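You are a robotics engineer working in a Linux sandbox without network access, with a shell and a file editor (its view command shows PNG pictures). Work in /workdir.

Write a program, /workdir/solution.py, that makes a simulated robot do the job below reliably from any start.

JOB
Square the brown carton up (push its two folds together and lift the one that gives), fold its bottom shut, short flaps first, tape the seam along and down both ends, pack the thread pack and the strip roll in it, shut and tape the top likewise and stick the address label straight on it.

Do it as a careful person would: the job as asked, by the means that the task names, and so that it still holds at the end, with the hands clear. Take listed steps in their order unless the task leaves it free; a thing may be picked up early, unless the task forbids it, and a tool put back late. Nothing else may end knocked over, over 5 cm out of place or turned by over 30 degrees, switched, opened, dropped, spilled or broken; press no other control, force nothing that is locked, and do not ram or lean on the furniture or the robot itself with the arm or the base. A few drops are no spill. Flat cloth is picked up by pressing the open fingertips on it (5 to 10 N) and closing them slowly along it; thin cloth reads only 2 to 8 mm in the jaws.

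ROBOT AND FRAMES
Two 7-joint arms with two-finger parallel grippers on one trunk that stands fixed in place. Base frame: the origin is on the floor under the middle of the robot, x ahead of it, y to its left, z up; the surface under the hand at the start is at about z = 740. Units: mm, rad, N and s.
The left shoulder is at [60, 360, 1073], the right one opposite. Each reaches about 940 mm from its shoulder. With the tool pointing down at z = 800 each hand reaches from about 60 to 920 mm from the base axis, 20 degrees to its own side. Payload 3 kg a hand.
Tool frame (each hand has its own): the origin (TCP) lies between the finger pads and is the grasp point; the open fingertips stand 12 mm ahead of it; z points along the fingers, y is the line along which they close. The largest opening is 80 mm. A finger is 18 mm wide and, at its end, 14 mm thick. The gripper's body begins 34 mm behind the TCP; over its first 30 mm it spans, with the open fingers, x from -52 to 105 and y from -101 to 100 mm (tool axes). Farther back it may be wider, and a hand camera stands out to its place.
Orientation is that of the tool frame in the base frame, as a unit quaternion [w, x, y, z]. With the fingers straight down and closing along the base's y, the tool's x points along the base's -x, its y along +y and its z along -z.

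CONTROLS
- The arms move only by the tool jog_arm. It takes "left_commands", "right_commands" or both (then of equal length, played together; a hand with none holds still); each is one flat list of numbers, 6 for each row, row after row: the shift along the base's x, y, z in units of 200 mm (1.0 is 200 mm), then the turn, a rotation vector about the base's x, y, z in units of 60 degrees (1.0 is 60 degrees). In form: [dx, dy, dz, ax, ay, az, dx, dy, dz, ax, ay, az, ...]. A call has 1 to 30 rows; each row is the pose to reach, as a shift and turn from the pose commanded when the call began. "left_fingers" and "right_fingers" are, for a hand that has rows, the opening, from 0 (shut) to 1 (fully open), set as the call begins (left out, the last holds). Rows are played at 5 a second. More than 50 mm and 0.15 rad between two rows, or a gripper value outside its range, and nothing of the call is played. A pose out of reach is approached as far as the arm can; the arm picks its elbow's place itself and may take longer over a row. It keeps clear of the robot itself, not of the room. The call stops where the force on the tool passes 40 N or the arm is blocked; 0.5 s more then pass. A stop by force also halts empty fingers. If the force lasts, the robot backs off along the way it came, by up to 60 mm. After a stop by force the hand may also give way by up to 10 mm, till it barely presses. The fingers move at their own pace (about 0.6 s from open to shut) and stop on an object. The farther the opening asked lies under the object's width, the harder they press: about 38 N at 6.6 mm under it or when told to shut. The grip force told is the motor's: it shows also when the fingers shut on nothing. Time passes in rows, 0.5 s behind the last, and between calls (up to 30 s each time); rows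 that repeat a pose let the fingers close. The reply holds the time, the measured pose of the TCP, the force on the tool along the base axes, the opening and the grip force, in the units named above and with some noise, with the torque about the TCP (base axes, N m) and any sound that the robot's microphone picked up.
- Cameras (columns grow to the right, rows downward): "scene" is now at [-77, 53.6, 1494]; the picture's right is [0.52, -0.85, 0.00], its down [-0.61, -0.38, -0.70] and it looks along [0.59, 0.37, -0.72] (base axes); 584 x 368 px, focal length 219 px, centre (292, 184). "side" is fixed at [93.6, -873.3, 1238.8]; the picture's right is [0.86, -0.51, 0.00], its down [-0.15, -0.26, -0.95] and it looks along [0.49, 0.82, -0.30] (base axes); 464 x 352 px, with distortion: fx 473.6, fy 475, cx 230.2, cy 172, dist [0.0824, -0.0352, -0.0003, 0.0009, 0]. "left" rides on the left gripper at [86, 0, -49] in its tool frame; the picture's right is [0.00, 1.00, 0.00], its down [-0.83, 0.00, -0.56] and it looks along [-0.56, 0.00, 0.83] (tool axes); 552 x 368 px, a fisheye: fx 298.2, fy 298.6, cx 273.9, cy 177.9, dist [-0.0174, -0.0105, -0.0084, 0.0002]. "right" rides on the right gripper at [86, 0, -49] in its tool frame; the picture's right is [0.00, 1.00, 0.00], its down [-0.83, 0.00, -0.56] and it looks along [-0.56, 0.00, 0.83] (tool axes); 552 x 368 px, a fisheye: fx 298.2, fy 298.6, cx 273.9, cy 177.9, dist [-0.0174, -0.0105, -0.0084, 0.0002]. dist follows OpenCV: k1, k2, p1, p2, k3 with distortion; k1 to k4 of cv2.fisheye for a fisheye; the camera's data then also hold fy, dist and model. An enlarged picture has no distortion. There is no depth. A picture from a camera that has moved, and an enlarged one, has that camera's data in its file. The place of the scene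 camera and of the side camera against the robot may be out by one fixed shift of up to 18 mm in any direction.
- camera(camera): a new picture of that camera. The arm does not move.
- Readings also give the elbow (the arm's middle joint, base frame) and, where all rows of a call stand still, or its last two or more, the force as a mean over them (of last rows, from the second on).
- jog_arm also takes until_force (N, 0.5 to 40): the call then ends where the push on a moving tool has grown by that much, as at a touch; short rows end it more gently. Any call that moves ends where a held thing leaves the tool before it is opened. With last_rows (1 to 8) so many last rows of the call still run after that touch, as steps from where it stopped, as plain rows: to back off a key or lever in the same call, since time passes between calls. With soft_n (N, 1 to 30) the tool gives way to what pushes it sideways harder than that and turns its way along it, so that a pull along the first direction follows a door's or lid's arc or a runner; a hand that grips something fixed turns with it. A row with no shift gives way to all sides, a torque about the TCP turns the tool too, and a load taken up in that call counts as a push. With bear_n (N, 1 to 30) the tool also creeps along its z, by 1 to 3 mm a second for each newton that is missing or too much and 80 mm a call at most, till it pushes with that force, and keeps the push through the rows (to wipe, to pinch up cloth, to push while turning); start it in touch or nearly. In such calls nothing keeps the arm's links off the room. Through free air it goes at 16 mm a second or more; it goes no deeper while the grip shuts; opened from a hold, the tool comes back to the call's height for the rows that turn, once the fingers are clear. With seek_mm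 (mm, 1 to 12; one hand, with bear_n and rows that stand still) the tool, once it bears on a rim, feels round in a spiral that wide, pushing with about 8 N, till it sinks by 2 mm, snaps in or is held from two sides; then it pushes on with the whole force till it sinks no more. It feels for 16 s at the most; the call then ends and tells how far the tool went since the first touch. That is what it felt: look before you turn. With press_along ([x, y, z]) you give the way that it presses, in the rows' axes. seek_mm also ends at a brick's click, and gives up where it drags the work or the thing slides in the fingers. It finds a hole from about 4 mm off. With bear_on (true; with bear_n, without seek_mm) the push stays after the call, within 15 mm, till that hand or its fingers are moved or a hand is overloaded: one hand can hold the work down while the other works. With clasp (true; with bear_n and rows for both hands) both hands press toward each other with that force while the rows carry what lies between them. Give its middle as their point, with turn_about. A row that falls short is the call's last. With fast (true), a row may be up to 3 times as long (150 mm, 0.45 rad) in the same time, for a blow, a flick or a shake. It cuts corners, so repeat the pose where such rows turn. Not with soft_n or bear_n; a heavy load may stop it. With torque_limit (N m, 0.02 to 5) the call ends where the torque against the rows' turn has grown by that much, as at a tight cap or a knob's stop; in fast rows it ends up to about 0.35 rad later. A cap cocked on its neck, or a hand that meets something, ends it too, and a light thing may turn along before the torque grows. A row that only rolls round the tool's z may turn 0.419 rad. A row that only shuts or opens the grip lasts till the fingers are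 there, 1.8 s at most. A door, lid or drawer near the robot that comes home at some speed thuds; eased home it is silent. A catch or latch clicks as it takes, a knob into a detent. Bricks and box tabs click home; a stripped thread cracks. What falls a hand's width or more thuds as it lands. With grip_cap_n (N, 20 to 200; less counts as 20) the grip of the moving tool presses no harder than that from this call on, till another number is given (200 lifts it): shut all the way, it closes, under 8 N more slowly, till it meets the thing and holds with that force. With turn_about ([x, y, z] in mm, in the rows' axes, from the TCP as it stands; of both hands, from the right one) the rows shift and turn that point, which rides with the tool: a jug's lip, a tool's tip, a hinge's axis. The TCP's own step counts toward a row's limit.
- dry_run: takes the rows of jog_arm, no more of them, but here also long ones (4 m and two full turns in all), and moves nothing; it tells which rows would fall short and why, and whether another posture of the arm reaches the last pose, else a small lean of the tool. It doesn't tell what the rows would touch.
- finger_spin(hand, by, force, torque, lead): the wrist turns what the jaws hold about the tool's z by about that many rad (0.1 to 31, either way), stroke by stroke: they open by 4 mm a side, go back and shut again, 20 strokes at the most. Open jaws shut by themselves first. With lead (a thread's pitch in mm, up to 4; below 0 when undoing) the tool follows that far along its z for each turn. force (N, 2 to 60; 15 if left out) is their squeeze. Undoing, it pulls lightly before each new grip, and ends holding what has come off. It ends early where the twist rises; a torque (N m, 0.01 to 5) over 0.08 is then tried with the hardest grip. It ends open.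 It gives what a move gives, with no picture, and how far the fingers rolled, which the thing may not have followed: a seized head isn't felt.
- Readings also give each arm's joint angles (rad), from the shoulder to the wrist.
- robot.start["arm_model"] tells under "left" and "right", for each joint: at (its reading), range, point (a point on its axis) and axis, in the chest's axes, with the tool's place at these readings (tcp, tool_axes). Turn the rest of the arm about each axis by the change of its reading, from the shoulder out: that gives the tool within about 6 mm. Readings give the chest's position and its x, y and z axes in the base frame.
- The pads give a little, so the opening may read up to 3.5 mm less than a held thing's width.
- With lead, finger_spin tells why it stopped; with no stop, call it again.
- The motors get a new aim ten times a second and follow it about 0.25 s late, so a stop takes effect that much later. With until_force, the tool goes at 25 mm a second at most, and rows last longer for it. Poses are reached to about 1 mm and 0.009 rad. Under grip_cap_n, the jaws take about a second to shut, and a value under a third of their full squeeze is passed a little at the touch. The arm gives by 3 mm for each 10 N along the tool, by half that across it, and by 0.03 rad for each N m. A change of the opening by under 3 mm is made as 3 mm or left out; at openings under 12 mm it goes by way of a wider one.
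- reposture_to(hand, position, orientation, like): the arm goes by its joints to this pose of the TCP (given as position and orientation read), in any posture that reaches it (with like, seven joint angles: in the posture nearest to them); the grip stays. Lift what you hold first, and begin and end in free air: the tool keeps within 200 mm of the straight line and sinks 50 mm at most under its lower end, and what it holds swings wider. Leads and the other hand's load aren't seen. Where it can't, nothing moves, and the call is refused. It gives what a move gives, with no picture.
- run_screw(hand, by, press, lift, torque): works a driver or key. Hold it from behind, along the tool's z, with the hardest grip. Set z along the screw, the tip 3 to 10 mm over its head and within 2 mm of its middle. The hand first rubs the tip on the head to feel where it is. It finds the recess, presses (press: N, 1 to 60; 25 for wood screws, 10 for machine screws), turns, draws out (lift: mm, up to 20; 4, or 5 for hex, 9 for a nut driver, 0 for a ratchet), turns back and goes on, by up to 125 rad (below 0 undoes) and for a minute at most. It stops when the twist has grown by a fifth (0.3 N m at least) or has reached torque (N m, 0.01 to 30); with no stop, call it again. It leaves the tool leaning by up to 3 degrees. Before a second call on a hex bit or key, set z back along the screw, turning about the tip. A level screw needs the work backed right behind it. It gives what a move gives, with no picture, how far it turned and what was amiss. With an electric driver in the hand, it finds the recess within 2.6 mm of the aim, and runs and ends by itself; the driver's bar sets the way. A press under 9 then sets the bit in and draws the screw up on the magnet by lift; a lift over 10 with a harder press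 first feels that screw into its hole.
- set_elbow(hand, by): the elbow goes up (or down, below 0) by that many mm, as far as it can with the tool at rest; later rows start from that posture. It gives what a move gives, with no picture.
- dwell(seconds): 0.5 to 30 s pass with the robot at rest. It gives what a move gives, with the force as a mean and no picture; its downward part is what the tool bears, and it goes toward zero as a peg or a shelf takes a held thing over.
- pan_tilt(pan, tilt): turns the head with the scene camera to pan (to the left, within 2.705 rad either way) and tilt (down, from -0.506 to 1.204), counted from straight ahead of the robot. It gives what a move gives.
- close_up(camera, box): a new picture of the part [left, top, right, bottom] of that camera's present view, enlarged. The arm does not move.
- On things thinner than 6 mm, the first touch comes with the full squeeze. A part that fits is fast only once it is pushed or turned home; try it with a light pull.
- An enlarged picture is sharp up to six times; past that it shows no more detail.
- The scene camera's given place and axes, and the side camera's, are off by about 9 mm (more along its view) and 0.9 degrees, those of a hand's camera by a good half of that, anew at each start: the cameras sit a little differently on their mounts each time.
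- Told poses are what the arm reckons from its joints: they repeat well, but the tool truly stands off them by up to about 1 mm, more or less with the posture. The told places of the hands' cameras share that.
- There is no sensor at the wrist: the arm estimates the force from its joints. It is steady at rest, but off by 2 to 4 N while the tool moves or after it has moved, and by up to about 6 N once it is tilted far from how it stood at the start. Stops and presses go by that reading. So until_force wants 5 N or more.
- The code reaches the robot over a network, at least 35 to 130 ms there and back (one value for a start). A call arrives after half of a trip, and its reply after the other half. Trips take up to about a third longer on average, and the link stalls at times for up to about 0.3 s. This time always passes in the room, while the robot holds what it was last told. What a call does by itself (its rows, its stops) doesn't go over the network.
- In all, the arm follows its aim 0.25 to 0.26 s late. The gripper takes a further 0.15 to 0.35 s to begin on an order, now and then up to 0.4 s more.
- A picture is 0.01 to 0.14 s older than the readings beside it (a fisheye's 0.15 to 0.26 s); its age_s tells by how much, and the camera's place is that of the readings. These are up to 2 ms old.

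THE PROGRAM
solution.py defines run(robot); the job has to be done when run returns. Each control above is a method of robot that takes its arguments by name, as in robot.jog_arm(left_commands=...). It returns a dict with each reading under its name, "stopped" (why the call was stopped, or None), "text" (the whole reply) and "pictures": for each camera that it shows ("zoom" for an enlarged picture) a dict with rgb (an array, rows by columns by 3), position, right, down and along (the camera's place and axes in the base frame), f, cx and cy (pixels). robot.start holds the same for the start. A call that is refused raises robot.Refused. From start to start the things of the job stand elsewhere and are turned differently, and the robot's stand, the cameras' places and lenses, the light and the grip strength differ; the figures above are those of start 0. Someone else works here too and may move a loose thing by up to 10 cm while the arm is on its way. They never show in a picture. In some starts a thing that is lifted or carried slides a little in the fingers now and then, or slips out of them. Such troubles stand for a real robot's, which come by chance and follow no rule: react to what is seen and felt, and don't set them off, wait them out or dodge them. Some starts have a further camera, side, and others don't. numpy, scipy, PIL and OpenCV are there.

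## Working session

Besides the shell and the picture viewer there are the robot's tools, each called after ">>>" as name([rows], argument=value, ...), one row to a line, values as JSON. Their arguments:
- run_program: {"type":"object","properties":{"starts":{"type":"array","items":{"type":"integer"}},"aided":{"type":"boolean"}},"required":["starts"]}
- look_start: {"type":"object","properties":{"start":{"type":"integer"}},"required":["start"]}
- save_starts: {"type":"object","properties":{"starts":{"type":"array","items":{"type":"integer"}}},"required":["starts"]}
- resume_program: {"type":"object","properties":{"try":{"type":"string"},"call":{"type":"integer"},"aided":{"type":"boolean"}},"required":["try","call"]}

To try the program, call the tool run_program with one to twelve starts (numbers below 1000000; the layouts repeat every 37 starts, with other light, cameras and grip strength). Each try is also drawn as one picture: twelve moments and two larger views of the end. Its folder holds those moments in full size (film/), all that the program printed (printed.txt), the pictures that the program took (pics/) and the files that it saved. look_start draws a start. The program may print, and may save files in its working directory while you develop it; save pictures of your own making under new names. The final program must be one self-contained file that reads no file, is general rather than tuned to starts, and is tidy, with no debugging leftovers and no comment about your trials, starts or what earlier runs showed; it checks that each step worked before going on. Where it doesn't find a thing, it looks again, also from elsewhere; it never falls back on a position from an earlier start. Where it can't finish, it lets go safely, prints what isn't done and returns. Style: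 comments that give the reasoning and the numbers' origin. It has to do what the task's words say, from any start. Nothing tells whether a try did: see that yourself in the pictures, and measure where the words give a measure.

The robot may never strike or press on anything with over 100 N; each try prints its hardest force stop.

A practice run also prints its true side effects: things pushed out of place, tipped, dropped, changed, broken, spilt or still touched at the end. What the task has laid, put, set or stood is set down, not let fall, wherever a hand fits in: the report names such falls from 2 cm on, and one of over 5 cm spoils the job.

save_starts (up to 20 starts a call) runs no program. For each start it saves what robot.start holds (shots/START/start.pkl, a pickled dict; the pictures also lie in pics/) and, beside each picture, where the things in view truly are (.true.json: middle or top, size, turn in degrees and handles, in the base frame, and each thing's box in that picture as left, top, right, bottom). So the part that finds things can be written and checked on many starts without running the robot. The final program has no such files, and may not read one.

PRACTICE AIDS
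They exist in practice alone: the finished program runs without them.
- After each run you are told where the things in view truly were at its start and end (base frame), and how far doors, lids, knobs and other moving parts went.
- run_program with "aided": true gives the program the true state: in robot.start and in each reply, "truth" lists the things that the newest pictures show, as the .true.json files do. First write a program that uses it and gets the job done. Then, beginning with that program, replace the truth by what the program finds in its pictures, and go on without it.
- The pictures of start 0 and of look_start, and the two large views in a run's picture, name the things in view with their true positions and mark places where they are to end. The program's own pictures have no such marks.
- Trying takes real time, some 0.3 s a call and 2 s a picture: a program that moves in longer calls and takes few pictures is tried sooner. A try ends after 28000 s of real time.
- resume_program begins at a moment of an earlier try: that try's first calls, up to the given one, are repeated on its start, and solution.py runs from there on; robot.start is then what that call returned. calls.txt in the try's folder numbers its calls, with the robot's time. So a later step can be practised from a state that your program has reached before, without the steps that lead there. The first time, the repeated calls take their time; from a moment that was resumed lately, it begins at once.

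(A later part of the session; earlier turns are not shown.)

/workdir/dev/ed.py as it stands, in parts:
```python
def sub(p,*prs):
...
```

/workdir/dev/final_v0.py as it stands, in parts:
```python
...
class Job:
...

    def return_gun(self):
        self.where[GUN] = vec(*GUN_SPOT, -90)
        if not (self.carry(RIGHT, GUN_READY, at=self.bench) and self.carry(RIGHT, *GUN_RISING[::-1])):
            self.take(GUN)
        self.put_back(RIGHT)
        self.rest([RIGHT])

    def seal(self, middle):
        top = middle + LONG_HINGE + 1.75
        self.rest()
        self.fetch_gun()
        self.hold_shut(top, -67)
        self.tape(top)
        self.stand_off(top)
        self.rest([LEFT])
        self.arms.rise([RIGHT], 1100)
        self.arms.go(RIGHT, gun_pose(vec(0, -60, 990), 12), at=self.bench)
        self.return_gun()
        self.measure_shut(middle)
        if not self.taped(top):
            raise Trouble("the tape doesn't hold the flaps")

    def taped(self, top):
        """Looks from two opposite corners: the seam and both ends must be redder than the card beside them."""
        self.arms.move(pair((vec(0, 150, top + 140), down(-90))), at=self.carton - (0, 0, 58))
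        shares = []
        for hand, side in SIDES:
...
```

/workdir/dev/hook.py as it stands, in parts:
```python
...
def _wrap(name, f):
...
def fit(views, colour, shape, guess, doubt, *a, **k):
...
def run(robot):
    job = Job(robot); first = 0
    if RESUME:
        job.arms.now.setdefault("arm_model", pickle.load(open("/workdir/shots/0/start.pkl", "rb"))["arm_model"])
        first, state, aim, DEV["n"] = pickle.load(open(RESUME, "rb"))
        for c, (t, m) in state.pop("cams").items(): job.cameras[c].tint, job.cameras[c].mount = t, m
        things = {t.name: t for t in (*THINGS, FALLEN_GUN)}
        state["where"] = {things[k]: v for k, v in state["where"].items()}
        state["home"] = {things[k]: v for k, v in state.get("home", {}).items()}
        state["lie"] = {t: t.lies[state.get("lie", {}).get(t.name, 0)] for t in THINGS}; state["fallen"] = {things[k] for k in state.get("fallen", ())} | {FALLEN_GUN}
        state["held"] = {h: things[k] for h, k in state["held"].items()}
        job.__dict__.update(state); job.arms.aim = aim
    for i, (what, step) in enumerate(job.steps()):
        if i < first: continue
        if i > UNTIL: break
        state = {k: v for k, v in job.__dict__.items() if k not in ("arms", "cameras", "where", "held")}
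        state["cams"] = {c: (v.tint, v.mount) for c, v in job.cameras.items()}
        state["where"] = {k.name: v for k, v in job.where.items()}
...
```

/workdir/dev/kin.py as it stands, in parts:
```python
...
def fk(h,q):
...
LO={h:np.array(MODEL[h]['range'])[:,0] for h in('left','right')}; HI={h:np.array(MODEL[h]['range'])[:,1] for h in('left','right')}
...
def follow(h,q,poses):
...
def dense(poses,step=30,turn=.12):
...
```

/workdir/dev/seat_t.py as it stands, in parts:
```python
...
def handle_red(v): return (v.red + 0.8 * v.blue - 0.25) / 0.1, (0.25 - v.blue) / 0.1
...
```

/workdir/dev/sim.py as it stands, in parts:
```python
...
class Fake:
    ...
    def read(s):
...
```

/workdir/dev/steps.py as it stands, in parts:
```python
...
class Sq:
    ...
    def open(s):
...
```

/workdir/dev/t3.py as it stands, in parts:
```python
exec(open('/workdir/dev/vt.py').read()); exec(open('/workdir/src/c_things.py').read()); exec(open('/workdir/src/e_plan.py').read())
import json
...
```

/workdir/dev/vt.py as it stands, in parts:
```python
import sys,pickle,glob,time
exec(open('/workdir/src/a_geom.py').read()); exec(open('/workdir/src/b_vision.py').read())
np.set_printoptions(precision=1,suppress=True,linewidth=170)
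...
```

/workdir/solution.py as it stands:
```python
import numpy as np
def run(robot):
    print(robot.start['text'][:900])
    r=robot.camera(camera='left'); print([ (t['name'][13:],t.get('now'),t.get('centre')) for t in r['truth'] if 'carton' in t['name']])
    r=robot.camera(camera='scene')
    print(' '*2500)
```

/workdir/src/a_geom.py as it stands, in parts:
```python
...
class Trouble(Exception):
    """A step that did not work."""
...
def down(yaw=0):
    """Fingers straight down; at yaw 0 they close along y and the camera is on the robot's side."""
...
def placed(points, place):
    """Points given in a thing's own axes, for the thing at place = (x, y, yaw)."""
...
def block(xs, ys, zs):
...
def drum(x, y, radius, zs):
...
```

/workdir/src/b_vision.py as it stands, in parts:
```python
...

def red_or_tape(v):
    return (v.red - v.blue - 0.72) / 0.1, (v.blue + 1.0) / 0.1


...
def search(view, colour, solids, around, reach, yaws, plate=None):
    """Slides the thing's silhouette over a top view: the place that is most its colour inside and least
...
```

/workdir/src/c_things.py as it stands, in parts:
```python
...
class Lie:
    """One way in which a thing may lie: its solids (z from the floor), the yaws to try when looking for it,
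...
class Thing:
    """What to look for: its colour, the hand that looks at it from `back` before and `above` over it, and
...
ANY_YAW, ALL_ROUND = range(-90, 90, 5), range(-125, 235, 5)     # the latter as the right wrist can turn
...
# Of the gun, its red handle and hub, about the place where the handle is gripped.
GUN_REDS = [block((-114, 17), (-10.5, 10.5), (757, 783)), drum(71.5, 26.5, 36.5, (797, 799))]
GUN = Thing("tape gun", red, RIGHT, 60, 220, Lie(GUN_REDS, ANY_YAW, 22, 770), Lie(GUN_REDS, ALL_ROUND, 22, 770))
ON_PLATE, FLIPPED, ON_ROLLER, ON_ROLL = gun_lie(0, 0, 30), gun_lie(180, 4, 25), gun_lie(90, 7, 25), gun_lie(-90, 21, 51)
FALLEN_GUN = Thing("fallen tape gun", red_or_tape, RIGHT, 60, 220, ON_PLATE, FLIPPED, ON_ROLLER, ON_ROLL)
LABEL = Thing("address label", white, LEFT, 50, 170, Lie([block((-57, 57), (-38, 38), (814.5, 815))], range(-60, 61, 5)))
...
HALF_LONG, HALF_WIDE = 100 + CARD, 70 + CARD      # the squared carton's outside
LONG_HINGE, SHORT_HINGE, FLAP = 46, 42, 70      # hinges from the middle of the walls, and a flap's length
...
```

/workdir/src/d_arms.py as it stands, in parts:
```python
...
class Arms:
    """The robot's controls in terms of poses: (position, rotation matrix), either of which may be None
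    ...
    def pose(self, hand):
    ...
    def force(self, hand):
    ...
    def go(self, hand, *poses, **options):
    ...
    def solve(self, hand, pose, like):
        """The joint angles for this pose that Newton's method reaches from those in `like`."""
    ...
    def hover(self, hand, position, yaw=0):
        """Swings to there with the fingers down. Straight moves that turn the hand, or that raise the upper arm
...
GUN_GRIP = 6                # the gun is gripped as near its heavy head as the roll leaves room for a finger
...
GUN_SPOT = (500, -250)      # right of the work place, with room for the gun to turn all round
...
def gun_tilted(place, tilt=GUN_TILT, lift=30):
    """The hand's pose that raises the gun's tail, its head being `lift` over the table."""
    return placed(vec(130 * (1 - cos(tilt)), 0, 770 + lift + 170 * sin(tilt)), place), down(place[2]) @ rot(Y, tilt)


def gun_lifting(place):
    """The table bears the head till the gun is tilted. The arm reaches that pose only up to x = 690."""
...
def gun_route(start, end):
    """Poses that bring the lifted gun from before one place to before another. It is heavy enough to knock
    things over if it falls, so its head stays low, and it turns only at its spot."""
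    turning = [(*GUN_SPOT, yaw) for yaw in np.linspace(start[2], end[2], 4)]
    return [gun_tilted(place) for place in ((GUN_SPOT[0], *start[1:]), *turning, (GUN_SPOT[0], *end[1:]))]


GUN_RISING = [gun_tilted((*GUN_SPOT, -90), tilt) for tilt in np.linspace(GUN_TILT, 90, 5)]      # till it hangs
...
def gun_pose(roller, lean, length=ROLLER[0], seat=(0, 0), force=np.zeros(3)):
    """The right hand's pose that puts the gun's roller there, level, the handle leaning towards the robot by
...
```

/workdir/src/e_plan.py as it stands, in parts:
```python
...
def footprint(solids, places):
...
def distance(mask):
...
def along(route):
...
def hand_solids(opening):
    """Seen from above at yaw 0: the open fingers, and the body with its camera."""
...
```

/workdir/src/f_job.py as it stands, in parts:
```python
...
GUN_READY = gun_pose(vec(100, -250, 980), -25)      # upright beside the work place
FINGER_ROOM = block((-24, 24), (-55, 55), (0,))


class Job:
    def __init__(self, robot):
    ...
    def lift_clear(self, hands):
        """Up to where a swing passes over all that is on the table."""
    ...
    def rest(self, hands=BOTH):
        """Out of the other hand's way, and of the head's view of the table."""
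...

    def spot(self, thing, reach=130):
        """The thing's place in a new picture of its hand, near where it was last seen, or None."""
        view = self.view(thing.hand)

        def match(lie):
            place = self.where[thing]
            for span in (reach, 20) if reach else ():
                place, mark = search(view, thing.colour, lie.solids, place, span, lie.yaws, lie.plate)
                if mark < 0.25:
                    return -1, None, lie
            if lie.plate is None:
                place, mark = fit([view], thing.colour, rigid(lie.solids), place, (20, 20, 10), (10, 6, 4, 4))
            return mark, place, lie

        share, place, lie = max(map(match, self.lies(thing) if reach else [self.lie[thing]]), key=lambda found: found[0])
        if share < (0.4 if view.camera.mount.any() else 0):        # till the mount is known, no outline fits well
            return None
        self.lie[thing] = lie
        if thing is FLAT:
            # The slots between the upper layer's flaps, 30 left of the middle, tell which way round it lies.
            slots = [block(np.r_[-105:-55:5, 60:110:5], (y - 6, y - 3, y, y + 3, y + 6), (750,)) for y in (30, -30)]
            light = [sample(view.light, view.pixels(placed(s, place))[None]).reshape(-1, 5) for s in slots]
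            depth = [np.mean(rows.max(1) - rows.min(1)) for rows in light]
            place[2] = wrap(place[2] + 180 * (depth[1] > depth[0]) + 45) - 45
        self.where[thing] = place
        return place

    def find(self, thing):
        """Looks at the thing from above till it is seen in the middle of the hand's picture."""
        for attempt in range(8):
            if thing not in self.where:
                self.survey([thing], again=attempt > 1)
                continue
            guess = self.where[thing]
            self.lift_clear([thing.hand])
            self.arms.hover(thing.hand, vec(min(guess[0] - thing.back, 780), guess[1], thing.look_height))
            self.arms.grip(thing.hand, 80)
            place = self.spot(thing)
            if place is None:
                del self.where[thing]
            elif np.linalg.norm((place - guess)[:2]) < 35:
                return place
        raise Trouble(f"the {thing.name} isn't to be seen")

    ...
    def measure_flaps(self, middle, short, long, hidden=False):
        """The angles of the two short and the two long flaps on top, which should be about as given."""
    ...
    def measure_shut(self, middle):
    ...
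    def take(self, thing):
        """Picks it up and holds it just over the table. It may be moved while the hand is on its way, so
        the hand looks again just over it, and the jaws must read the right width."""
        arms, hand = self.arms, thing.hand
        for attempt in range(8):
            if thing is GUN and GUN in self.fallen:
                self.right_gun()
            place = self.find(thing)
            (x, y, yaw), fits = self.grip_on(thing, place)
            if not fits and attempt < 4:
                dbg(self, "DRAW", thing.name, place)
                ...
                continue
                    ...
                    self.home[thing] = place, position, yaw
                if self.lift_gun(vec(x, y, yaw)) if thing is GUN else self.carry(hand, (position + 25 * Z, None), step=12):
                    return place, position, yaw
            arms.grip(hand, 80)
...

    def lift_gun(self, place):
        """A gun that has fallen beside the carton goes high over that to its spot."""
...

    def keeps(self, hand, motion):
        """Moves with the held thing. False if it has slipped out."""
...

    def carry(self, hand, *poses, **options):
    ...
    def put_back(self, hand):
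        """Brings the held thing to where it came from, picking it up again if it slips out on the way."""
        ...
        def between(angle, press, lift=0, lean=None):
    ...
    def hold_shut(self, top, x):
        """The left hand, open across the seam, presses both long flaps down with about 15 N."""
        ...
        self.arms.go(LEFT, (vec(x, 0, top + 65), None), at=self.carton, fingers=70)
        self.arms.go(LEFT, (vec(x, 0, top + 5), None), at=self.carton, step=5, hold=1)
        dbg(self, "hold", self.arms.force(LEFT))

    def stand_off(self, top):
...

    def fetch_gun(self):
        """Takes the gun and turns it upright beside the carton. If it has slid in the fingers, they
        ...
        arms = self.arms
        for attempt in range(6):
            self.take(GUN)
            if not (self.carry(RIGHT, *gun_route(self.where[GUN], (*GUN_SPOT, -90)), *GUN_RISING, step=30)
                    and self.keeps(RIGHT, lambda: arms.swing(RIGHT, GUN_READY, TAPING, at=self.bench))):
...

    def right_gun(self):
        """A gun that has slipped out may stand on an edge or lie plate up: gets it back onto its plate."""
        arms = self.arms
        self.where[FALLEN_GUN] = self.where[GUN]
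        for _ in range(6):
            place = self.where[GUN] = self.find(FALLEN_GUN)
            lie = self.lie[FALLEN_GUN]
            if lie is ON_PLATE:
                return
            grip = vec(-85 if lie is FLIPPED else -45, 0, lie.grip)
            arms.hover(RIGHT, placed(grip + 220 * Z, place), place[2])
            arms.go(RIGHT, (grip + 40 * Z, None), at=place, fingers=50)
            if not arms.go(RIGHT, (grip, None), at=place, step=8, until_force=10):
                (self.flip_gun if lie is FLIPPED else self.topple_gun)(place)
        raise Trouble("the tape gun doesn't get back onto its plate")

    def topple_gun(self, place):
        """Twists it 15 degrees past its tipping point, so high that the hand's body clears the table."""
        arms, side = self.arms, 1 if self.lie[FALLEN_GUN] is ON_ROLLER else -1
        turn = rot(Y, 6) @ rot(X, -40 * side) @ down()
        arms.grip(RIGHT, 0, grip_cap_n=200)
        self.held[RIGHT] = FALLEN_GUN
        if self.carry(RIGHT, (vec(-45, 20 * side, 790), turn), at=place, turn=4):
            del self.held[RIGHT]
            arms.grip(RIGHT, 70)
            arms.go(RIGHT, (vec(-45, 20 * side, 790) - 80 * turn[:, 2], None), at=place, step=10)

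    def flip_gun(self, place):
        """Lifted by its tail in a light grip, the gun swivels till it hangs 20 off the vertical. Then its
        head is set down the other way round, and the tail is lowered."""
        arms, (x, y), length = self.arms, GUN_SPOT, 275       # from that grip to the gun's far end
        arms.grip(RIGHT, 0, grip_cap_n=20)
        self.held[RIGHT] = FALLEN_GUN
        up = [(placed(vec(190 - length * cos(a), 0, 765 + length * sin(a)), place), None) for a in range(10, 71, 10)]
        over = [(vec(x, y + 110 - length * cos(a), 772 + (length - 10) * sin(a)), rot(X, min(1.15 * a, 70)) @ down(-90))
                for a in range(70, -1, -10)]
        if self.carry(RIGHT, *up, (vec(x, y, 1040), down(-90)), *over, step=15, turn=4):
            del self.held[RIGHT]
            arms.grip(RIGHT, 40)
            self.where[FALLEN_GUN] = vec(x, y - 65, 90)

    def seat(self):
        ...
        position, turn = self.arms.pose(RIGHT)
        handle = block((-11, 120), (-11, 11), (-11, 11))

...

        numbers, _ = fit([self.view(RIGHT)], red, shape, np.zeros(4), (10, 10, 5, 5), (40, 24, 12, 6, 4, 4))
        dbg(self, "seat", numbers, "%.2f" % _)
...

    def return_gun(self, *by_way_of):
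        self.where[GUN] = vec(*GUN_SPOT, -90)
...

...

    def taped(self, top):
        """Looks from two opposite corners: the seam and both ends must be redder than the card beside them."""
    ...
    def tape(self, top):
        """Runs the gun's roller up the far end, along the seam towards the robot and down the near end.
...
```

```bash
cd /workdir; grep -h SLIP runs/0[6-9]*/printed.txt runs/10*/printed.txt | grep right | sort | uniq | cut -c1-110 | head -60; cat dev/seat_t.py | head -40; cat dev/ed.py; cat dev/p.sh
```

```text
  #148 SLIP right [ 628.  -258.8 1065.5] [-0.  1. -0.] after 14.6 s
  #185 SLIP right [ 500.5 -379.1  965.5] [-0.  1. -0.] after 13.2 s
  #224 SLIP right [ 500.1 -302.9  933. ] [-0.   0.8 -0.6] after 12.8 s
  #232 SLIP right [ 588.7 -395.3  805.1] [ 0. -0. -1.] after 5.5 s
  #259 SLIP right [ 499.8 -249.7  805.5] [ 0. -0. -1.] after 7.2 s
  #271 SLIP right [ 766.6 -391.5 1024.4] [ 0.  0. -1.] after 8.8 s
  #300 SLIP right [ 677.3 -421.7  823.2] [-0.3 -0.1 -1. ] after 3.6 s
  #318 SLIP right [ 672.7 -417.8  898. ] [-0.5 -0.2 -0.8] after 5.7 s
  #326 SLIP right [ 500.1 -379.7  966. ] [0. 1. 0.] after 13.1 s
  #331 SLIP right [ 580.9 -351.7  806.2] [-0. -0. -1.] after 36.9 s
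  #350 SLIP right [ 500.4 -249.8  804.4] [ 0. -0. -1.] after 111.7 s
  #367 SLIP right [ 499.7 -249.4  805.4] [ 0. -0. -1.] after 12.9 s
  #421 SLIP right [ 597.8 -301.3 1030.1] [-0.  1. -0.] after 15.2 s
  #456 SLIP right [ 499.8 -254.6  846. ] [ 0.   0.3 -1. ] after 9.8 s
  #470 SLIP right [ 500.7 -255.3  848.2] [-0.   0.3 -1. ] after 29.7 s
  #472 SLIP right [ 499.6 -249.6  805.2] [ 0. -0. -1.] after 5.3 s
  #487 SLIP right [ 499.8 -250.   805. ] [-0. -0. -1.] after 6.9 s
  #488 SLIP right [ 500.1 -379.8  965.7] [-0.  1. -0.] after 9.0 s
  #517 SLIP right [ 499.8 -251.3  822.5] [-0.   0.1 -1. ] after 30.8 s
  #527 SLIP right [ 718.1 -287.6  825.6] [-0.3 -0.  -1. ] after 31.4 s
  #531 SLIP right [ 500.3 -250.9  814.2] [-0.   0.1 -1. ] after 30.1 s
  #553 SLIP right [ 658.6   65.5 1052.4] [-0.  1.  0.] after 29.3 s
  #554 SLIP right [ 500.  -250.4  805.2] [-0.  0. -1.] after 108.3 s
  #571 SLIP right [ 604.  -140.2 1137.5] [-0.  1. -0.] after 99.1 s
  #587 SLIP right [ 500.  -250.1 1039.5] [ 0.  0. -1.] after 12.6 s
  #602 SLIP right [ 499.9 -250.5  804.3] [ 0.  0. -1.] after 34.0 s
exec(open('dev/off.py').read())
import re,sys
np.set_printoptions(precision=1,suppress=True)
def handle_red(v): return (v.red + 0.8 * v.blue - 0.25) / 0.1, (0.25 - v.blue) / 0.1
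def closed(v): return cv2.morphologyEx(np.min(red(v),axis=0), cv2.MORPH_CLOSE, np.ones((1, 25))),
handle = block((-11, 120), (-11.5, 11.5), (-11.5, 11.5))
for d in sorted(glob.glob('runs/090_*')+glob.glob('runs/103_*')):
    R=Run(d.split('/')[1]); out=[]
    for n,(f,c) in R.pic.items():
        now=R.now(n)
        if c=='right' and 21<now['right_opening']<23.5 and abs(now['right_position'][1]+190)<8 and now['right_position'][2]>1100:
            w,x,y,z=now['right_orientation']; turn=Rotation.from_quat([x,y,z,w]).as_matrix(); position=vec(*now['right_position'])
            shape=lambda n:[position + (handle @ rot(Z, -n[2]) @ rot(Y, -n[0]) + (0, n[3], n[1])) @ turn.T]
            v=R.view(n); g=R.truth(n).get('red tape gun')
            t=''
            if g:
                h=(vec(*g['handles'][0])-position)@turn; c=(vec(*g['centre'])-position)@turn
                sw=np.degrees(np.arctan2(c[2]-h[2],h[0]-c[0])); t='true %.1f %.1f'%(sw,h[2]+h[0]*np.tan(np.radians(sw)))
            print(d[5:],n,t,*['%s %.2f'%(a[:2],s) for a,s in (fit([v],col,shape,np.zeros(4),(10,10,5,5),(40,24,12,6,4,4)) for col in (handle_red,))])
def sub(p,*prs):
    p='/workdir/src/'+p; s=open(p).read()
    for a,b in zip(prs[::2],prs[1::2]):
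        assert s.count(a)==1,(a,s.count(a)); s=s.replace(a,b)
    open(p,'w').write(s)
def between(p,a,b,new):
    p='/workdir/src/'+p; s=open(p).read(); assert s.count(a)==1,(a,s.count(a)); i=s.index(a); j=s.index(b,i+1) if b else len(s)
    open(p,'w').write(s[:i]+new+s[j:])
cd /workdir; for R in $(ls -d runs/* | grep "$(ls runs | tail -1 | cut -c1-4)"); do echo "== $R"; grep -v "^ *$\|^  *\^\|^  *~" $R/printed.txt | grep -E "${1:-.}" | cut -c1-${2:-230}; done
```

```bash
cd /workdir; rm -rf /tmp/src_bak_3; cp -r src /tmp/src_bak_3; cat > /tmp/e1.py <<'E'
exec(open('dev/ed.py').read())
sub('b_vision.py', '''def red_or_tape(v):''', '''def handle_red(v):
    """The gun's handle from near by, along with its highlights, which are paler."""
    return (v.red + 0.8 * v.blue - 0.25) / 0.1, (0.25 - v.blue) / 0.1


def red_or_tape(v):''')
sub('c_things.py',
'''GUN_REDS = [block((-114, 17), (-10.5, 10.5), (757, 783)), drum(71.5, 26.5, 36.5, (797, 799))]
GUN = Thing("tape gun", red, RIGHT, 60, 220, Lie(GUN_REDS, ANY_YAW, 22, 770), Lie(GUN_REDS, ALL_ROUND, 22, 770))
''', '''GUN = Thing("tape gun", red, RIGHT, 60, 220, Lie(
    [block((-114, 17), (-10.5, 10.5), (757, 783)), drum(71.5, 26.5, 36.5, (797, 799))], ANY_YAW, 22, 770))
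''',
'RIGHT, 60, 220, ON_PLATE,', 'RIGHT, 124, 316, ON_PLATE,')
sub('d_arms.py',
'''    """The hand's pose that raises the gun's tail, its head being `lift` over the table."""
''', '''    """The hand's pose that raises the gun's tail, its head being `lift` over the table. The wrist can't
    tilt a gun whose head points left or back, so that one is held level."""
    tilt *= np.interp(place[2], (45, 90), (1, 0))
''',
'np.linspace(start[2], end[2], 4)]', 'np.linspace(start[2], end[2], 7)]')
sub('f_job.py',
'''    def spot(self, thing, reach=130):
        """The thing's place in a new picture of its hand, near where it was last seen, or None."""
        view = self.view(thing.hand)

        def match(lie):
            place = self.where[thing]
            for span in (reach, 20) if reach else ():
                place, mark = search(view, thing.colour, lie.solids, place, span, lie.yaws, lie.plate)
''', '''    def spot(self, thing, reach):
        """The thing's place in a new picture of its hand, near where it was last seen, or None."""
        view = self.view(thing.hand)

        def match(lie):
            place = self.where[thing]
            yaws = np.add(lie.yaws, place[2] * (thing is GUN))      # its reds alone don't tell head from tail
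            for span in (reach, 20) if reach else ():
                place, mark = search(view, thing.colour, lie.solids, place, span, yaws, lie.plate)
''',
'''        """Looks at the thing from above till it is seen in the middle of the hand's picture."""
''', '''        """Looks at the thing from above till it is seen where it was expected. The gun is looked at from its
        tail; fallen, it may have bounced far, and is looked for from the right, where the carton hides least."""
''',
'''            self.lift_clear([thing.hand])
            self.arms.hover(thing.hand, vec(min(guess[0] - thing.back, 780), guess[1], thing.look_height))
            self.arms.grip(thing.hand, 80)
            place = self.spot(thing)
''', '''            yaw = {GUN: guess[2], FALLEN_GUN: 90}.get(thing, 0)
            shoulder = vec(60, 360 * dict(SIDES)[thing.hand], thing.look_height)
            out = placed(vec(-thing.back, 0, thing.look_height), (*guess[:2], yaw)) - shoulder
            self.lift_clear([thing.hand])
            self.arms.hover(thing.hand, shoulder + out * min(1, 740 / np.linalg.norm(out)), yaw)    # 740: its reach up there
            self.arms.grip(thing.hand, 80)
            place = self.spot(thing, 200 if thing is FALLEN_GUN else 130)
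''',
'''                if self.lift_gun(vec(x, y, yaw)) if thing is GUN else self.carry(hand, (position + 25 * Z, None), step=12):
''', '''                lifting = gun_lifting(vec(x, y, yaw)) if thing is GUN else [(position + 25 * Z, None)]
                if self.carry(hand, *lifting, step=12, turn=4):
''',
'''        self.arms.go(LEFT, (vec(x, 0, top + 5), None), at=self.carton, step=5, hold=1)
''', '''        self.arms.go(LEFT, (vec(x, 0, top + 17), None), at=self.carton, step=5)
        self.arms.go(LEFT, (vec(x, 0, top + 5), None), at=self.carton, step=1.5, hold=1)    # shut flaps are stiff
''',
'''    def fetch_gun(self):''', '''    def fetch_gun(self, middle):''',
'''        for attempt in range(6):
            self.take(GUN)
''', '''        for attempt in range(8):
            if GUN in self.fallen:
                self.right_gun()
                self.measure_flaps(middle, 90, 60, hidden=True)     # the gun may have hit the carton
                self.rest()
            self.take(GUN)
''',
'''        handle = block((-11, 120), (-11, 11), (-11, 11))''', '''        handle = block((-11, 120), (-11.5, 11.5), (-11.5, 11.5))''',
'''fit([self.view(RIGHT)], red, shape''', '''fit([self.view(RIGHT)], handle_red, shape''',
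)
between('f_job.py', '    def lift_gun(self, place):', '    def keeps(', '')
between('f_job.py', '    def right_gun(self):', '    def topple_gun(', '''    def right_gun(self):
        """A gun that has slipped out may lie cramped, stand on an edge or lie plate up: gets it back
        onto its plate, in the open."""
        arms = self.arms
        cramped = (CELLS[..., 1] > self.carton[1] - HALF_WIDE - 15) | BY_LEAFLET
        self.where[FALLEN_GUN] = self.where[GUN]
        for _ in range(8):
            place = self.where[GUN] = self.find(FALLEN_GUN)
            lie = self.lie[FALLEN_GUN]
            grip = vec({ON_PLATE: GUN_GRIP, FLIPPED: -85}.get(lie, -45), 0, lie.grip)
            side = {ON_ROLLER: 1, ON_ROLL: -1}.get(lie, 0)      # where the hand leans out to topple it
            hand = [part + grip for part in (*hand_solids(50)[1], block((-45, 45), (0, 215 * side), (0,)))]
            roll = placed(lie.solids[1], place)
            if (footprint([*lie.solids, *hand], [place]) & cramped).any() and np.linalg.norm(roll.mean(0)[:2] - IN_THE_OPEN) > 50:
                self.draw_gun(vec(*roll.mean(0)[:2], roll[:, 2].max() + 12))
            elif lie is ON_PLATE:
                self.fallen.remove(GUN)
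                return
            else:
                arms.hover(RIGHT, placed(grip + 220 * Z, place), place[2])
                arms.go(RIGHT, (grip + 40 * Z, None), at=place, fingers=50)
                if not arms.go(RIGHT, (grip, None), at=place, step=8, until_force=10):
                    self.topple_gun(place, side) if side else self.flip_gun(place)
        raise Trouble("the tape gun doesn't get back onto its plate")

    def draw_gun(self, roll):
        """The shut fingers press on the gun's roll with 10 N and draw it into the open, to the right first.
        Close to the carton, the hand turns its narrow side to that and presses off the roll's middle."""
        arms = self.arms
        room = distance(footprint([block((-HALF_LONG, HALF_LONG), (-HALF_WIDE, HALF_WIDE), (0,))], [self.carton]))
        for yaw, aside in ((0, 0), (90, -20 * Y), (180, 20 * X)):
            route = [vec(x, y, yaw) + aside for x, y in (roll[:2], (roll[0], min(roll[1], -200)), IN_THE_OPEN)]
            if room[footprint(hand_solids(0)[1], along(route))].min() > 10:
                break
        else:
            raise Trouble("the tape gun has fallen where the hand doesn't fit")
        arms.hover(RIGHT, vec(*route[0][:2], 1020), yaw)
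        arms.go(RIGHT, (roll + aside + 30 * Z, None), fingers=0, step=20)
        if arms.go(RIGHT, (roll + aside - 12 * Z, None), step=4, until_force=7):
            height = arms.aim[RIGHT][0][2] - 3
            arms.go(RIGHT, *((vec(x, y, height), None) for x, y, _ in route), step=10)
            self.where[FALLEN_GUN][:2] += IN_THE_OPEN - roll[:2]

''')
sub('f_job.py', '''    def topple_gun(self, place):''', '''    def topple_gun(self, place, side):''',
'''        arms, side = self.arms, 1 if self.lie[FALLEN_GUN] is ON_ROLLER else -1
        turn = rot(Y, 6)''', '''        arms, turn = self.arms, rot(Y, 6)''',
'''FINGER_ROOM = block((-24, 24), (-55, 55), (0,))
''', '''FINGER_ROOM = block((-24, 24), (-55, 55), (0,))
BY_LEAFLET = (CELLS[..., 0] > 690) & (CELLS[..., 1] > -310)     # the leaflet stands somewhere behind the work place
IN_THE_OPEN = vec(500, -300)        # with its roll here, the hand gets at a fallen gun from any side
''')
between('f_job.py', '    def return_gun(self', '    def taped(', '''    def return_gun(self):
        x, y, _ = self.arms.aim[RIGHT][0] - self.bench
        off_carton = [(vec(x, y, 1100), None), gun_pose(vec(0, -60, 990), 12)] if y > -200 else []
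        self.where[GUN] = vec(*GUN_SPOT, -90)
        if not (self.carry(RIGHT, *off_carton, GUN_READY, at=self.bench) and self.carry(RIGHT, *GUN_RISING[::-1], step=30)):
            self.take(GUN)
        self.put_back(RIGHT)
        self.rest([RIGHT])

    def seal(self, middle):
        top = middle + LONG_HINGE + 1.75
        for _ in range(4):
            self.rest()
            self.fetch_gun(middle)
            self.hold_shut(top, -67)
            kept = self.keeps(RIGHT, lambda: self.tape(top))
            self.stand_off(top)
            self.rest([LEFT])
            if kept:
                self.return_gun()
                self.measure_shut(middle)
                if self.taped(top):
                    return
        raise Trouble("the tape doesn't hold the flaps")

''')
E
python3 /tmp/e1.py; sed -i 's/state\["lie"\] = {t: t.lies\[state.get("lie", {}).get(t.name, 0)\] for t in THINGS}/state["lie"] = {t: t.lies[min(state.get("lie", {}).get(t.name, 0), len(t.lies) - 1)] for t in THINGS}/' dev/hook.py; python3 dev/mk.py 12; cat dev/kin.py | head -50; cat dev/sim.py | head -70
```

```text
import numpy as np, pickle
from scipy.spatial.transform import Rotation as Rot
ST=pickle.load(open('/workdir/shots/0/start.pkl','rb')); MODEL=ST['arm_model']; CH=np.array([0,0,1073.1])
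def rodr(a,t):
    K=np.array([[0,-a[2],a[1]],[a[2],0,-a[0]],[-a[1],a[0],0]]); return np.eye(3)+np.sin(t)*K+(1-np.cos(t))*K@K
def fk(h,q):
    m=MODEL[h]; R=np.eye(3); t=CH.copy(); pts=[];axs=[]
    for i in range(7):
        a=np.array(m['axis'][i]); a=a/np.linalg.norm(a); p=np.array(m['point'][i])
        pts.append(R@p+t); axs.append(R@a)
        Ri=rodr(a,q[i]-m['at'][i]); t=R@(p-Ri@p)+t; R=R@Ri
    return R@np.array(m['tcp'])+t, R@np.array(m['tool_axes']).T, np.array(pts),np.array(axs)
if __name__=='__main__':
    np.set_printoptions(precision=2,suppress=True)
    for h,q in(('left',[-0.675, 0.609, 0.984, 2.569, 0.248, 0.101, -1.653]),('right',[-0.831, 0.559, 1.011, 2.601, 0.428, 0.183, -1.904]),('left',[0]*7),('right',[0]*7)):
        p,R,pts,ax=fk(h,q); print(h,p,'\n',R,'\n',np.hstack([pts,ax]))
LO={h:np.array(MODEL[h]['range'])[:,0] for h in('left','right')}; HI={h:np.array(MODEL[h]['range'])[:,1] for h in('left','right')}
def jac(h,q):
    p,R,pts,ax=fk(h,q); return p,R,np.vstack([np.cross(ax,p-pts).T/1000,ax.T]),pts
def ik(h,q,p1,R1,it=6,W=None):
    q=np.array(q,float); W=np.ones(7) if W is None else W
    for _ in range(it):
        p,R,J,_=jac(h,q); e=np.r_[(p1-p)/1000,Rot.from_matrix(R1@R.T).as_rotvec()]
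        if np.abs(e).max()<2e-4: break
        JW=J*W; dq=JW.T@np.linalg.solve(JW@J.T+1e-4*np.eye(6),e); q=np.clip(q+dq,LO[h],HI[h])
    return q
def null(h,q):
    J=jac(h,q)[2]; return np.linalg.svd(J)[2][-1]
def solve_all(h,p,R,n=40,seed=0):
    rng=np.random.default_rng(seed); out=[]
    for _ in range(n):
        q=rng.uniform(LO[h],HI[h])*[.5,.6,.5,1,1,1,1]
        for it in range(60):
            p0,R0,J,_=jac(h,q); e=np.r_[(p-p0)/1000,Rot.from_matrix(R@R0.T).as_rotvec()]
            if np.abs(e).max()<3e-4: out.append(q); break
            dq=J.T@np.linalg.solve(J@J.T+1e-3*np.eye(6),e); dq*=min(1,.5/np.abs(dq).max()); q=np.clip(q+dq,LO[h],HI[h])
    return out
def margin(h,q): return np.minimum(q-LO[h],HI[h]-q).min()
def follow(h,q,poses):
    qs=[];err=0
    for p,R in poses:
        q=ik(h,q,p,R,it=10); p0,R0,_,_=fk(h,q); err=max(err,np.linalg.norm(p-p0),100*np.linalg.norm(Rot.from_matrix(R@R0.T).as_rotvec())); qs.append(q)
    return np.array(qs),err
def dense(poses,step=30,turn=.12):
    out=[poses[0]]
    for p,R in poses[1:]:
        p0,R0=out[-1]; rv=Rot.from_matrix(R@R0.T).as_rotvec(); m=max(1,int(np.ceil(max(np.linalg.norm(p-p0)/step,np.linalg.norm(rv)/turn))))
        out+=[(p0+(p-p0)*j/m,Rot.from_rotvec(rv*j/m).as_matrix()@R0) for j in range(1,m+1)]
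    return out
def best(h,poses,n=40,top=3,ymax=395):
# kinematic dry run of src/*.py: sim.py [-v] starts...
import os,sys,glob,json,collections; sys.path.insert(0,'/workdir/dev')
import kin
from layouts import things2 as things
def dbg(*a): pass
exec(''.join(open(f).read() for f in sorted(glob.glob('/workdir/src/*.py'))))
_gp=gun_pose
def gun_pose(r,l,length=ROLLER[0],seat=(0,0),force=None): return _gp(r,l,length,seat)
OFFSET=0
np.set_printoptions(precision=2,suppress=True,linewidth=200)
def near(h,pose,q0):
    q0=np.array(q0,float); q=q0.copy()
    for k in range(50):
        p,R,J,_=kin.jac(h,q); e=np.r_[(pose[0]-p)/1000,Rotation.from_matrix(pose[1]@R.T).as_rotvec()]
        Ji=J.T@np.linalg.inv(J@J.T+1e-4*np.eye(6)); dq=Ji@e; dq*=min(1,.4/max(np.abs(dq).max(),1e-9)); q=np.clip(q+dq,kin.LO[h],kin.HI[h])
        if np.abs(e).max()<1e-4: break
    return q
HAND=np.vstack([block((-31,31),(-80,-40,0,40,80),(-34,-100)),block((-16,16),(-101,101),(-34,-100)),block((60,105),(-20,20),(-34,-75)),drum(0,0,45,(-130,-200))[::3]])
def inside(P,c,yaw,lo,hi):
    q=(P-vec(c[0],c[1],0))@rot(Z,yaw); return np.linalg.norm(np.maximum(0,np.maximum(lo-q,q-hi)),axis=1).min()
class Fake:
    class Refused(Exception): pass
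    def __init__(s,n):
        import pickle
        st=pickle.load(open(f'/workdir/shots/{n}/start.pkl','rb')); s.T=things(n); s.q={h:np.array(st[h+'_joint angles']) for h in BOTH}
        s.aim={h:kin.fk(h,s.q[h])[:2] for h in BOTH}; s.open={h:80 for h in BOTH}; s.rec=[]; s.job=None; s.start=s.read(); s.start['arm_model']=st['arm_model']; s.start['chest position']=[0,0,1073.1]; s.n=0
        s.wall=max(526,max(s.T[k]['centre'][1] for k in('thread pack','strip roll'))+135)
    def read(s):
        r={'stopped':None,'text':'heard: rip snap'}
        for h,sg in SIDES:
            p,R,pts,_=kin.fk(h,s.q[h]); x,y,z,w=Rotation.from_matrix(R).as_quat()
            r.update({h+'_position':p,h+'_orientation':[w,x,y,z],h+'_opening':s.open[h],h+'_force':[0,10*sg,0],h+'_torque':[0,0,0],h+'_elbow':pts[3],h+'_joint angles':s.q[h].tolist()})
        return r
    def note(s,hands):
        f=sys._getframe(); st=[]
        while f:
            if isinstance(f.f_locals.get('self'),Job) and f.f_code.co_name[0]!='<': st.append((f.f_code.co_name,f.f_lineno))
            f=f.f_back
        d={'tag':'/'.join(n for n,_ in st[::-1][-2:]),'n':s.n}; K={h:kin.fk(h,s.q[h]) for h in BOTH}; C={}
        for h in BOTH:
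            p,R,pts,_=K[h]; o=s.open[h]/2
            C[h]=np.vstack([HAND,block((-9,9),(-o-14,-o,o,o+14),(12,-15))])@R.T+p
        for h in hands:
            p,R,pts,_=K[h]; q=s.q[h]; m=np.minimum(q-kin.LO[h],kin.HI[h]-q)
            d[h[0]+'marg']=(m.min(),m.argmin()+1); d[h[0]+'err']=(-max(np.linalg.norm(p-s.aim[h][0]),100*np.linalg.norm(Rotation.from_matrix(R@s.aim[h][1].T).as_rotvec())),0)
            if h==LEFT: d['wall']=min((s.wall-115-pts[2:4,1].max(),'elbow'),(s.wall-70-pts[4:,1].max(),'wrist'),(s.wall-C[h][:,1].max(),'hand'))
            gaps=[(999,'')]; W=s.job.where; name=st[0][0]
            for t,lo,hi in((PACK,(-53,-19,740),(53,19,790)),(ROLL,(-25,-25,740),(25,25,790)),(LABEL,(-34,-60,740),(86,60,815)),(LABEL,(-57,-38,810),(57,38,815)),(GUN,(-116,-11,740),(15,11,781)),(GUN,(25,-25,740),(125,80,798)),(GUN,(60,-52,740),(192,0,798))):
                if t in W and not any(v is t for v in s.job.held.values()) and getattr(s,'target',None) is not t and not (t is LABEL and 'label' in d['tag']):
                    gaps.append((inside(C[h],W[t],W[t][2],vec(*lo),vec(*hi)),t.name))
            if d['tag'].startswith('label') and h==LEFT:
                B=np.vstack([block((-31,0,31),range(-100,101,10),(-34,-60))])@R.T+p; gaps.append((inside(B,s.job.carton,s.job.carton[2],vec(-104,-74,740),vec(104,74,836)),'carton'))
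            if h==RIGHT and s.job.held.get(RIGHT) is GUN and d['tag'].split('/')[-1] not in('tape','roll','lean_on'):
                G=(np.vstack([block((-192,-60),(-52,0),(-29,29)),block((-125,-12),(-31,83),(-29,29)),block((114,),(0,),(0,))])+(6,0,0))@R.T+p
                if p[2]>775: gaps.append((G[:,2].min()-731,'gun low')); gaps.append((inside(G,s.job.carton,0,vec(-104,-74,740),vec(104,74,955)),'gun at carton'))
            t=s.T.get('carton leaflet')
            if t:
                a,b=t['size'][:2]; P=np.vstack([C[h],pts[4:]+vec(50,0,-30)]); q=(P-vec(*t['centre'][:2],0))@rot(Z,t['yaw']+90); hgt=t['size'][2]
                gaps.append((np.max([-(q[:,0]+b/2-(q[:,2]-740)*.52)*.89,np.abs(q[:,1])-a/2,q[:,2]-740-hgt,q[:,0]-b/2],axis=0).min(),'leaflet'))
            d[h[0]+'gap']=min(gaps)
        A=[np.vstack([C[h]]) for h in BOTH]; d['hands']=(np.linalg.norm(A[0][:,None]-A[1][None],axis=2).min(),'')
        d['q']={h:s.q[h].copy() for h in hands}; d['aim']={h:s.aim[h] for h in hands}; d['e']=K[LEFT][2][3]; s.rec.append(d)
    def jog_arm(s,**k):
        s.n+=1; hands=[h for h in BOTH if h+'_commands' in k]; a0=dict(s.aim); rows={h:np.reshape(k[h+'_commands'],(-1,6)) for h in hands}
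        for h in hands:
            if h+'_fingers' in k:
                s.open[h]=k[h+'_fingers']*80
                if s.open[h]==0: s.open[h]=s.target.lies[0].width if getattr(s,'target',None) and s.target.hand==h else 3 if 'fold_bottom_sides' in s.rec[-1]['tag'] else .6
        for i in range(len(rows[hands[0]])):
            for h in hands:
```

```bash
cd /workdir; for f in runs/090_*/printed.txt; do grep -m1 "survey tape gun" $f | cut -c1-70 | tr '\n' ' '; grep -m1 "spot tape gun" $f | cut -c1-100; done
cat > /tmp/k1.py <<'E'
import sys,glob; sys.path.insert(0,'/workdir/dev')
import kin
def dbg(*a): pass
exec(''.join(open(f).read() for f in sorted(glob.glob('/workdir/src/*.py'))))
np.set_printoptions(precision=2,suppress=True,linewidth=200)
A=Arms.__new__(Arms); A.now={'arm_model':kin.MODEL,'chest position':[0,0,1073.1]}
def hov(position,yaw,hand=RIGHT):
    side = dict(SIDES)[hand]
    across, ahead = 360 - side * position[1], position[0] - 60
    inward = np.arctan2(across, ahead)
    shoulder = max(inward + 0.2, 0) * (np.hypot(across, ahead) > 560 + 0.7 * (position[2] - 1040))
    q=A.solve(hand,(position,down(yaw)),[shoulder, 0, inward - shoulder, 2.2, 0, 1, inward + side * np.radians(yaw)])
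    p,R,_,_=kin.fk(hand,q); return np.array(q), max(np.linalg.norm(p-position),100*np.linalg.norm(Rotation.from_matrix(R@down(yaw).T).as_rotvec()))
print(kin.LO[RIGHT],kin.HI[RIGHT])
for z in (980,1019,1042,1110):
    print(z,[ (r,round(hov(vec(60+r,-360,z),0)[1],1)) for r in (700,720,740,760,780,800)])
for xy in ((500,-300),(600,-150),(380,-150),(380,-450),(650,-400),(850,-420)):
    o=[]
    for yaw in range(-125,236,20):
        pl=vec(*xy,yaw); q,e0=hov(vec(*xy,960),yaw)
        poses=[(vec(*xy,960),down(yaw)),(vec(*xy,770),down(yaw)),*gun_lifting(pl),*gun_route(pl,(*GUN_SPOT,-90)),*GUN_RISING]
        qs,e=kin.follow(RIGHT,q,kin.dense(poses)); o.append('%d:%d/%d'%(yaw,e0,e))
    print(xy,*o)
E
OMP_NUM_THREADS=1 python3 /tmp/k1.py
```

```text
  #5 survey tape gun [ 471. -339.  -15.] 0.8125006 ||   #42 spot tape gun [ 483.3 -332.4  -13.7] lie0 tilt0 share 0.98 err [0.9 0.2 0.3]
  #5 survey tape gun [ 699. -441.   15.] 0.79997265 ||   #42 spot tape gun [ 686.7 -425.3   15.1] lie0 tilt0 share 0.98 err [0.4 0.1 1.1]
  #5 survey tape gun [ 804. -288.    5.] 0.75725436 ||   #42 spot tape gun [ 769.  -286.7    5.9] lie0 tilt0 share 0.98 err [-0.7  0.5 -0.1]
  #5 survey tape gun [ 732. -420.    0.] 0.81670785 ||   #42 spot tape gun [ 731.6 -395.8   -1.5] lie0 tilt0 share 1.00 err [ 0.6  1.2 -0.5]
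  #5 survey tape gun [ 543. -294.   25.] 0.76169133 ||   #42 spot tape gun [ 545.  -302.6   25.5] lie0 tilt0 share 0.72 err [-1.3  0.9 -0.5]
  #5 survey tape gun [ 828. -405.   -5.] 0.78921604 ||   #42 spot tape gun [ 779.8 -390.7   -4.8] lie0 tilt0 share 0.97 err [0.  1.2 0.2]
  #5 survey tape gun [ 660. -348.   10.] 0.82360554 ||   #42 spot tape gun [ 649.2 -342.8   12. ] lie0 tilt0 share 0.95 err [-2.6  0.6 -0. ]
  #5 survey tape gun [ 555. -360.    0.] 0.8161852 ||   #42 spot tape gun [ 555.6 -370.4   -0.5] lie0 tilt0 share 0.99 err [ 0.6  0.6 -0.5]
  #5 survey tape gun [ 723. -375.   -5.] 0.8045263 ||   #42 spot tape gun [ 684.5 -373.7   -6.7] lie0 tilt0 share 0.97 err [ 1.8  0.2 -0.7]
  #5 survey tape gun [ 678. -357.    0.] 0.76246816 ||   #46 spot tape gun [ 653.4 -385.7   -1.9] lie0 tilt0 share 0.97 err [1.4 1.2 0.1]
  #5 survey tape gun [ 792. -342.   20.] 0.79592025 ||   #42 spot tape gun [ 805.5 -368.3   19.4] lie0 tilt0 share 0.73 err [ 0.2 -1.6  1.4]
  #5 survey tape gun [ 753. -339.   10.] 0.8199718 ||   #42 spot tape gun [ 760.5 -350.    11.9] lie0 tilt0 share 0.87 err [-1.3  0.4 -0.1]
[-2.86 -1.73 -2.86  0.1  -2.86 -0.58 -3.65] [2.86 1.73 2.86 3.04 2.86 3.12 2.08]
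980 [(700, np.float64(0.0)), (720, np.float64(0.0)), (740, np.float64(0.0)), (760, np.float64(0.0)), (780, np.float64(0.0)), (800, np.float64(1.6))]
1019 [(700, np.float64(0.0)), (720, np.float64(0.0)), (740, np.float64(0.0)), (760, np.float64(0.0)), (780, np.float64(0.0)), (800, np.float64(10.6))]
1042 [(700, np.float64(0.0)), (720, np.float64(0.0)), (740, np.float64(0.0)), (760, np.float64(0.0)), (780, np.float64(0.0)), (800, np.float64(20.3))]
1110 [(700, np.float64(0.0)), (720, np.float64(0.0)), (740, np.float64(0.0)), (760, np.float64(0.0)), (780, np.float64(20.6)), (800, np.float64(39.5))]
(500, -300) -125:15/30 -105:0/0 -85:0/0 -65:0/0 -45:0/0 -25:0/0 -5:0/0 15:0/0 35:0/0 55:0/0 75:0/0 95:0/0 115:0/0 135:0/0 155:0/0 175:0/0 195:0/0 215:0/0 235:25/38
(600, -150) -125:10/3 -105:4/3 -85:0/0 -65:0/0 -45:0/0 -25:0/0 -5:0/0 15:0/0 35:0/0 55:0/0 75:0/0 95:0/0 115:0/0 135:0/0 155:0/0 175:0/0 195:0/0 215:0/0 235:7/6
(380, -150) -125:2/0 -105:1/3 -85:0/10 -65:0/1 -45:0/0 -25:0/0 -5:0/0 15:0/0 35:0/0 55:0/0 75:0/0 95:0/0 115:0/0 135:0/0 155:0/0 175:0/0 195:0/0 215:0/0 235:1/0
(380, -450) -125:0/0 -105:0/0 -85:0/0 -65:0/0 -45:0/0 -25:0/0 -5:0/0 15:0/0 35:0/0 55:0/0 75:0/0 95:0/0 115:0/0 135:0/0 155:0/0 175:0/0 195:0/5 215:1/15 235:3/1
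(650, -400) -125:0/0 -105:0/0 -85:0/0 -65:0/0 -45:0/0 -25:0/0 -5:0/0 15:0/0 35:0/0 55:0/0 75:0/0 95:0/0 115:0/0 135:0/0 155:0/0 175:0/0 195:0/0 215:11/8 235:23/7
(850, -420) -125:0/0 -105:0/0 -85:0/0 -65:0/0 -45:0/0 -25:0/0 -5:0/0 15:0/0 35:0/0 55:0/0 75:0/0 95:0/0 115:0/0 135:0/0 155:0/0 175:0/0 195:0/0 215:9/6 235:30/27
```

```bash
cd /workdir; cat > dev/drops.py <<'E'

def drop_at(job, arms, kind, middle):
    top = middle + LONG_HINGE + 1.75; end = HALF_LONG + 8.5
    if kind == 'ready': pass
    elif kind == 'rise1': job.carry(RIGHT, GUN_RISING[-1], step=30)
    elif kind == 'rise0': job.carry(RIGHT, *GUN_RISING[:1:-1], step=30)
    elif kind == 'far': job.carry(RIGHT, gun_pose(vec(end + 25, 0, top + 60), -15), at=job.carton)
    elif kind == 'far2': job.carry(RIGHT, gun_pose(vec(end + 25, -110, top + 70), -20), at=job.carton)
    elif kind == 'farlow': job.carry(RIGHT, gun_pose(vec(end + 25, 0, top + 60), -15), gun_pose(vec(end + 19, 0, top - 42), -15), at=job.carton)
    elif kind == 'back': job.carry(RIGHT, gun_pose(vec(50, -150, 985), -5), at=job.bench)
    elif kind == 'back2': job.carry(RIGHT, gun_pose(vec(70, -200, 983), -15), at=job.bench)
    if RIGHT in job.held:
        arms.go(RIGHT, (None, None), fingers=60, hold=4)
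        del job.held[RIGHT]; job.fallen.add(GUN); job.where[GUN] = vec(*arms.pose(RIGHT)[0][:2], 0)
    print("DROP", kind, "@", DEV["n"], "t=%.0f" % arms.now["clock"])

def drops(job, arms, kinds, middle):
    job.rest(); job.fetch_gun(middle)
    for kind in kinds:
        drop_at(job, arms, kind, middle)
        job.rest(); job.fetch_gun(middle)
        print("RECOVERED", kind)
    job.return_gun()
_wrap("draw_gun", lambda job, r, roll: print("  #%d DRAW" % DEV["n"], roll, job.arms.force(RIGHT)))
_wrap("flip_gun", lambda job, r, *a: print("  #%d FLIP" % DEV["n"]))
_wrap("topple_gun", lambda job, r, *a: print("  #%d TOPPLE" % DEV["n"]))
E
(cat dev/drops.py; cat <<'E'
def exp(job, arms):
    try:
        job.rest()
        for x, y, yaw in ((500,-300,235),(500,-300,-125),(600,-400,230)):
            arms.hover(RIGHT, vec(x, y, 960), yaw); pl = vec(x, y, yaw)
            arms.go(RIGHT, (vec(x, y, 810), None))
            try: arms.go(RIGHT, *gun_route(pl, (*GUN_SPOT, -90)), *GUN_RISING, step=30); print("route ok", yaw, arms.now["right_joint angles"])
            except Trouble as e: print("route", yaw, e)
            job.rest([RIGHT])
        drops(job, arms, ['farlow', 'back', 'ready'], ON_FLAPS)
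    except Trouble as e:
        import traceback; traceback.print_exc(limit=-4, file=sys.stdout); print("FAILED", e)
    print(" "*3000, "END")
E
) | python3 dev/ex.py 090_start14 5
```

```text
/workdir/runs/090_start14/state_5.pkl call 286
```

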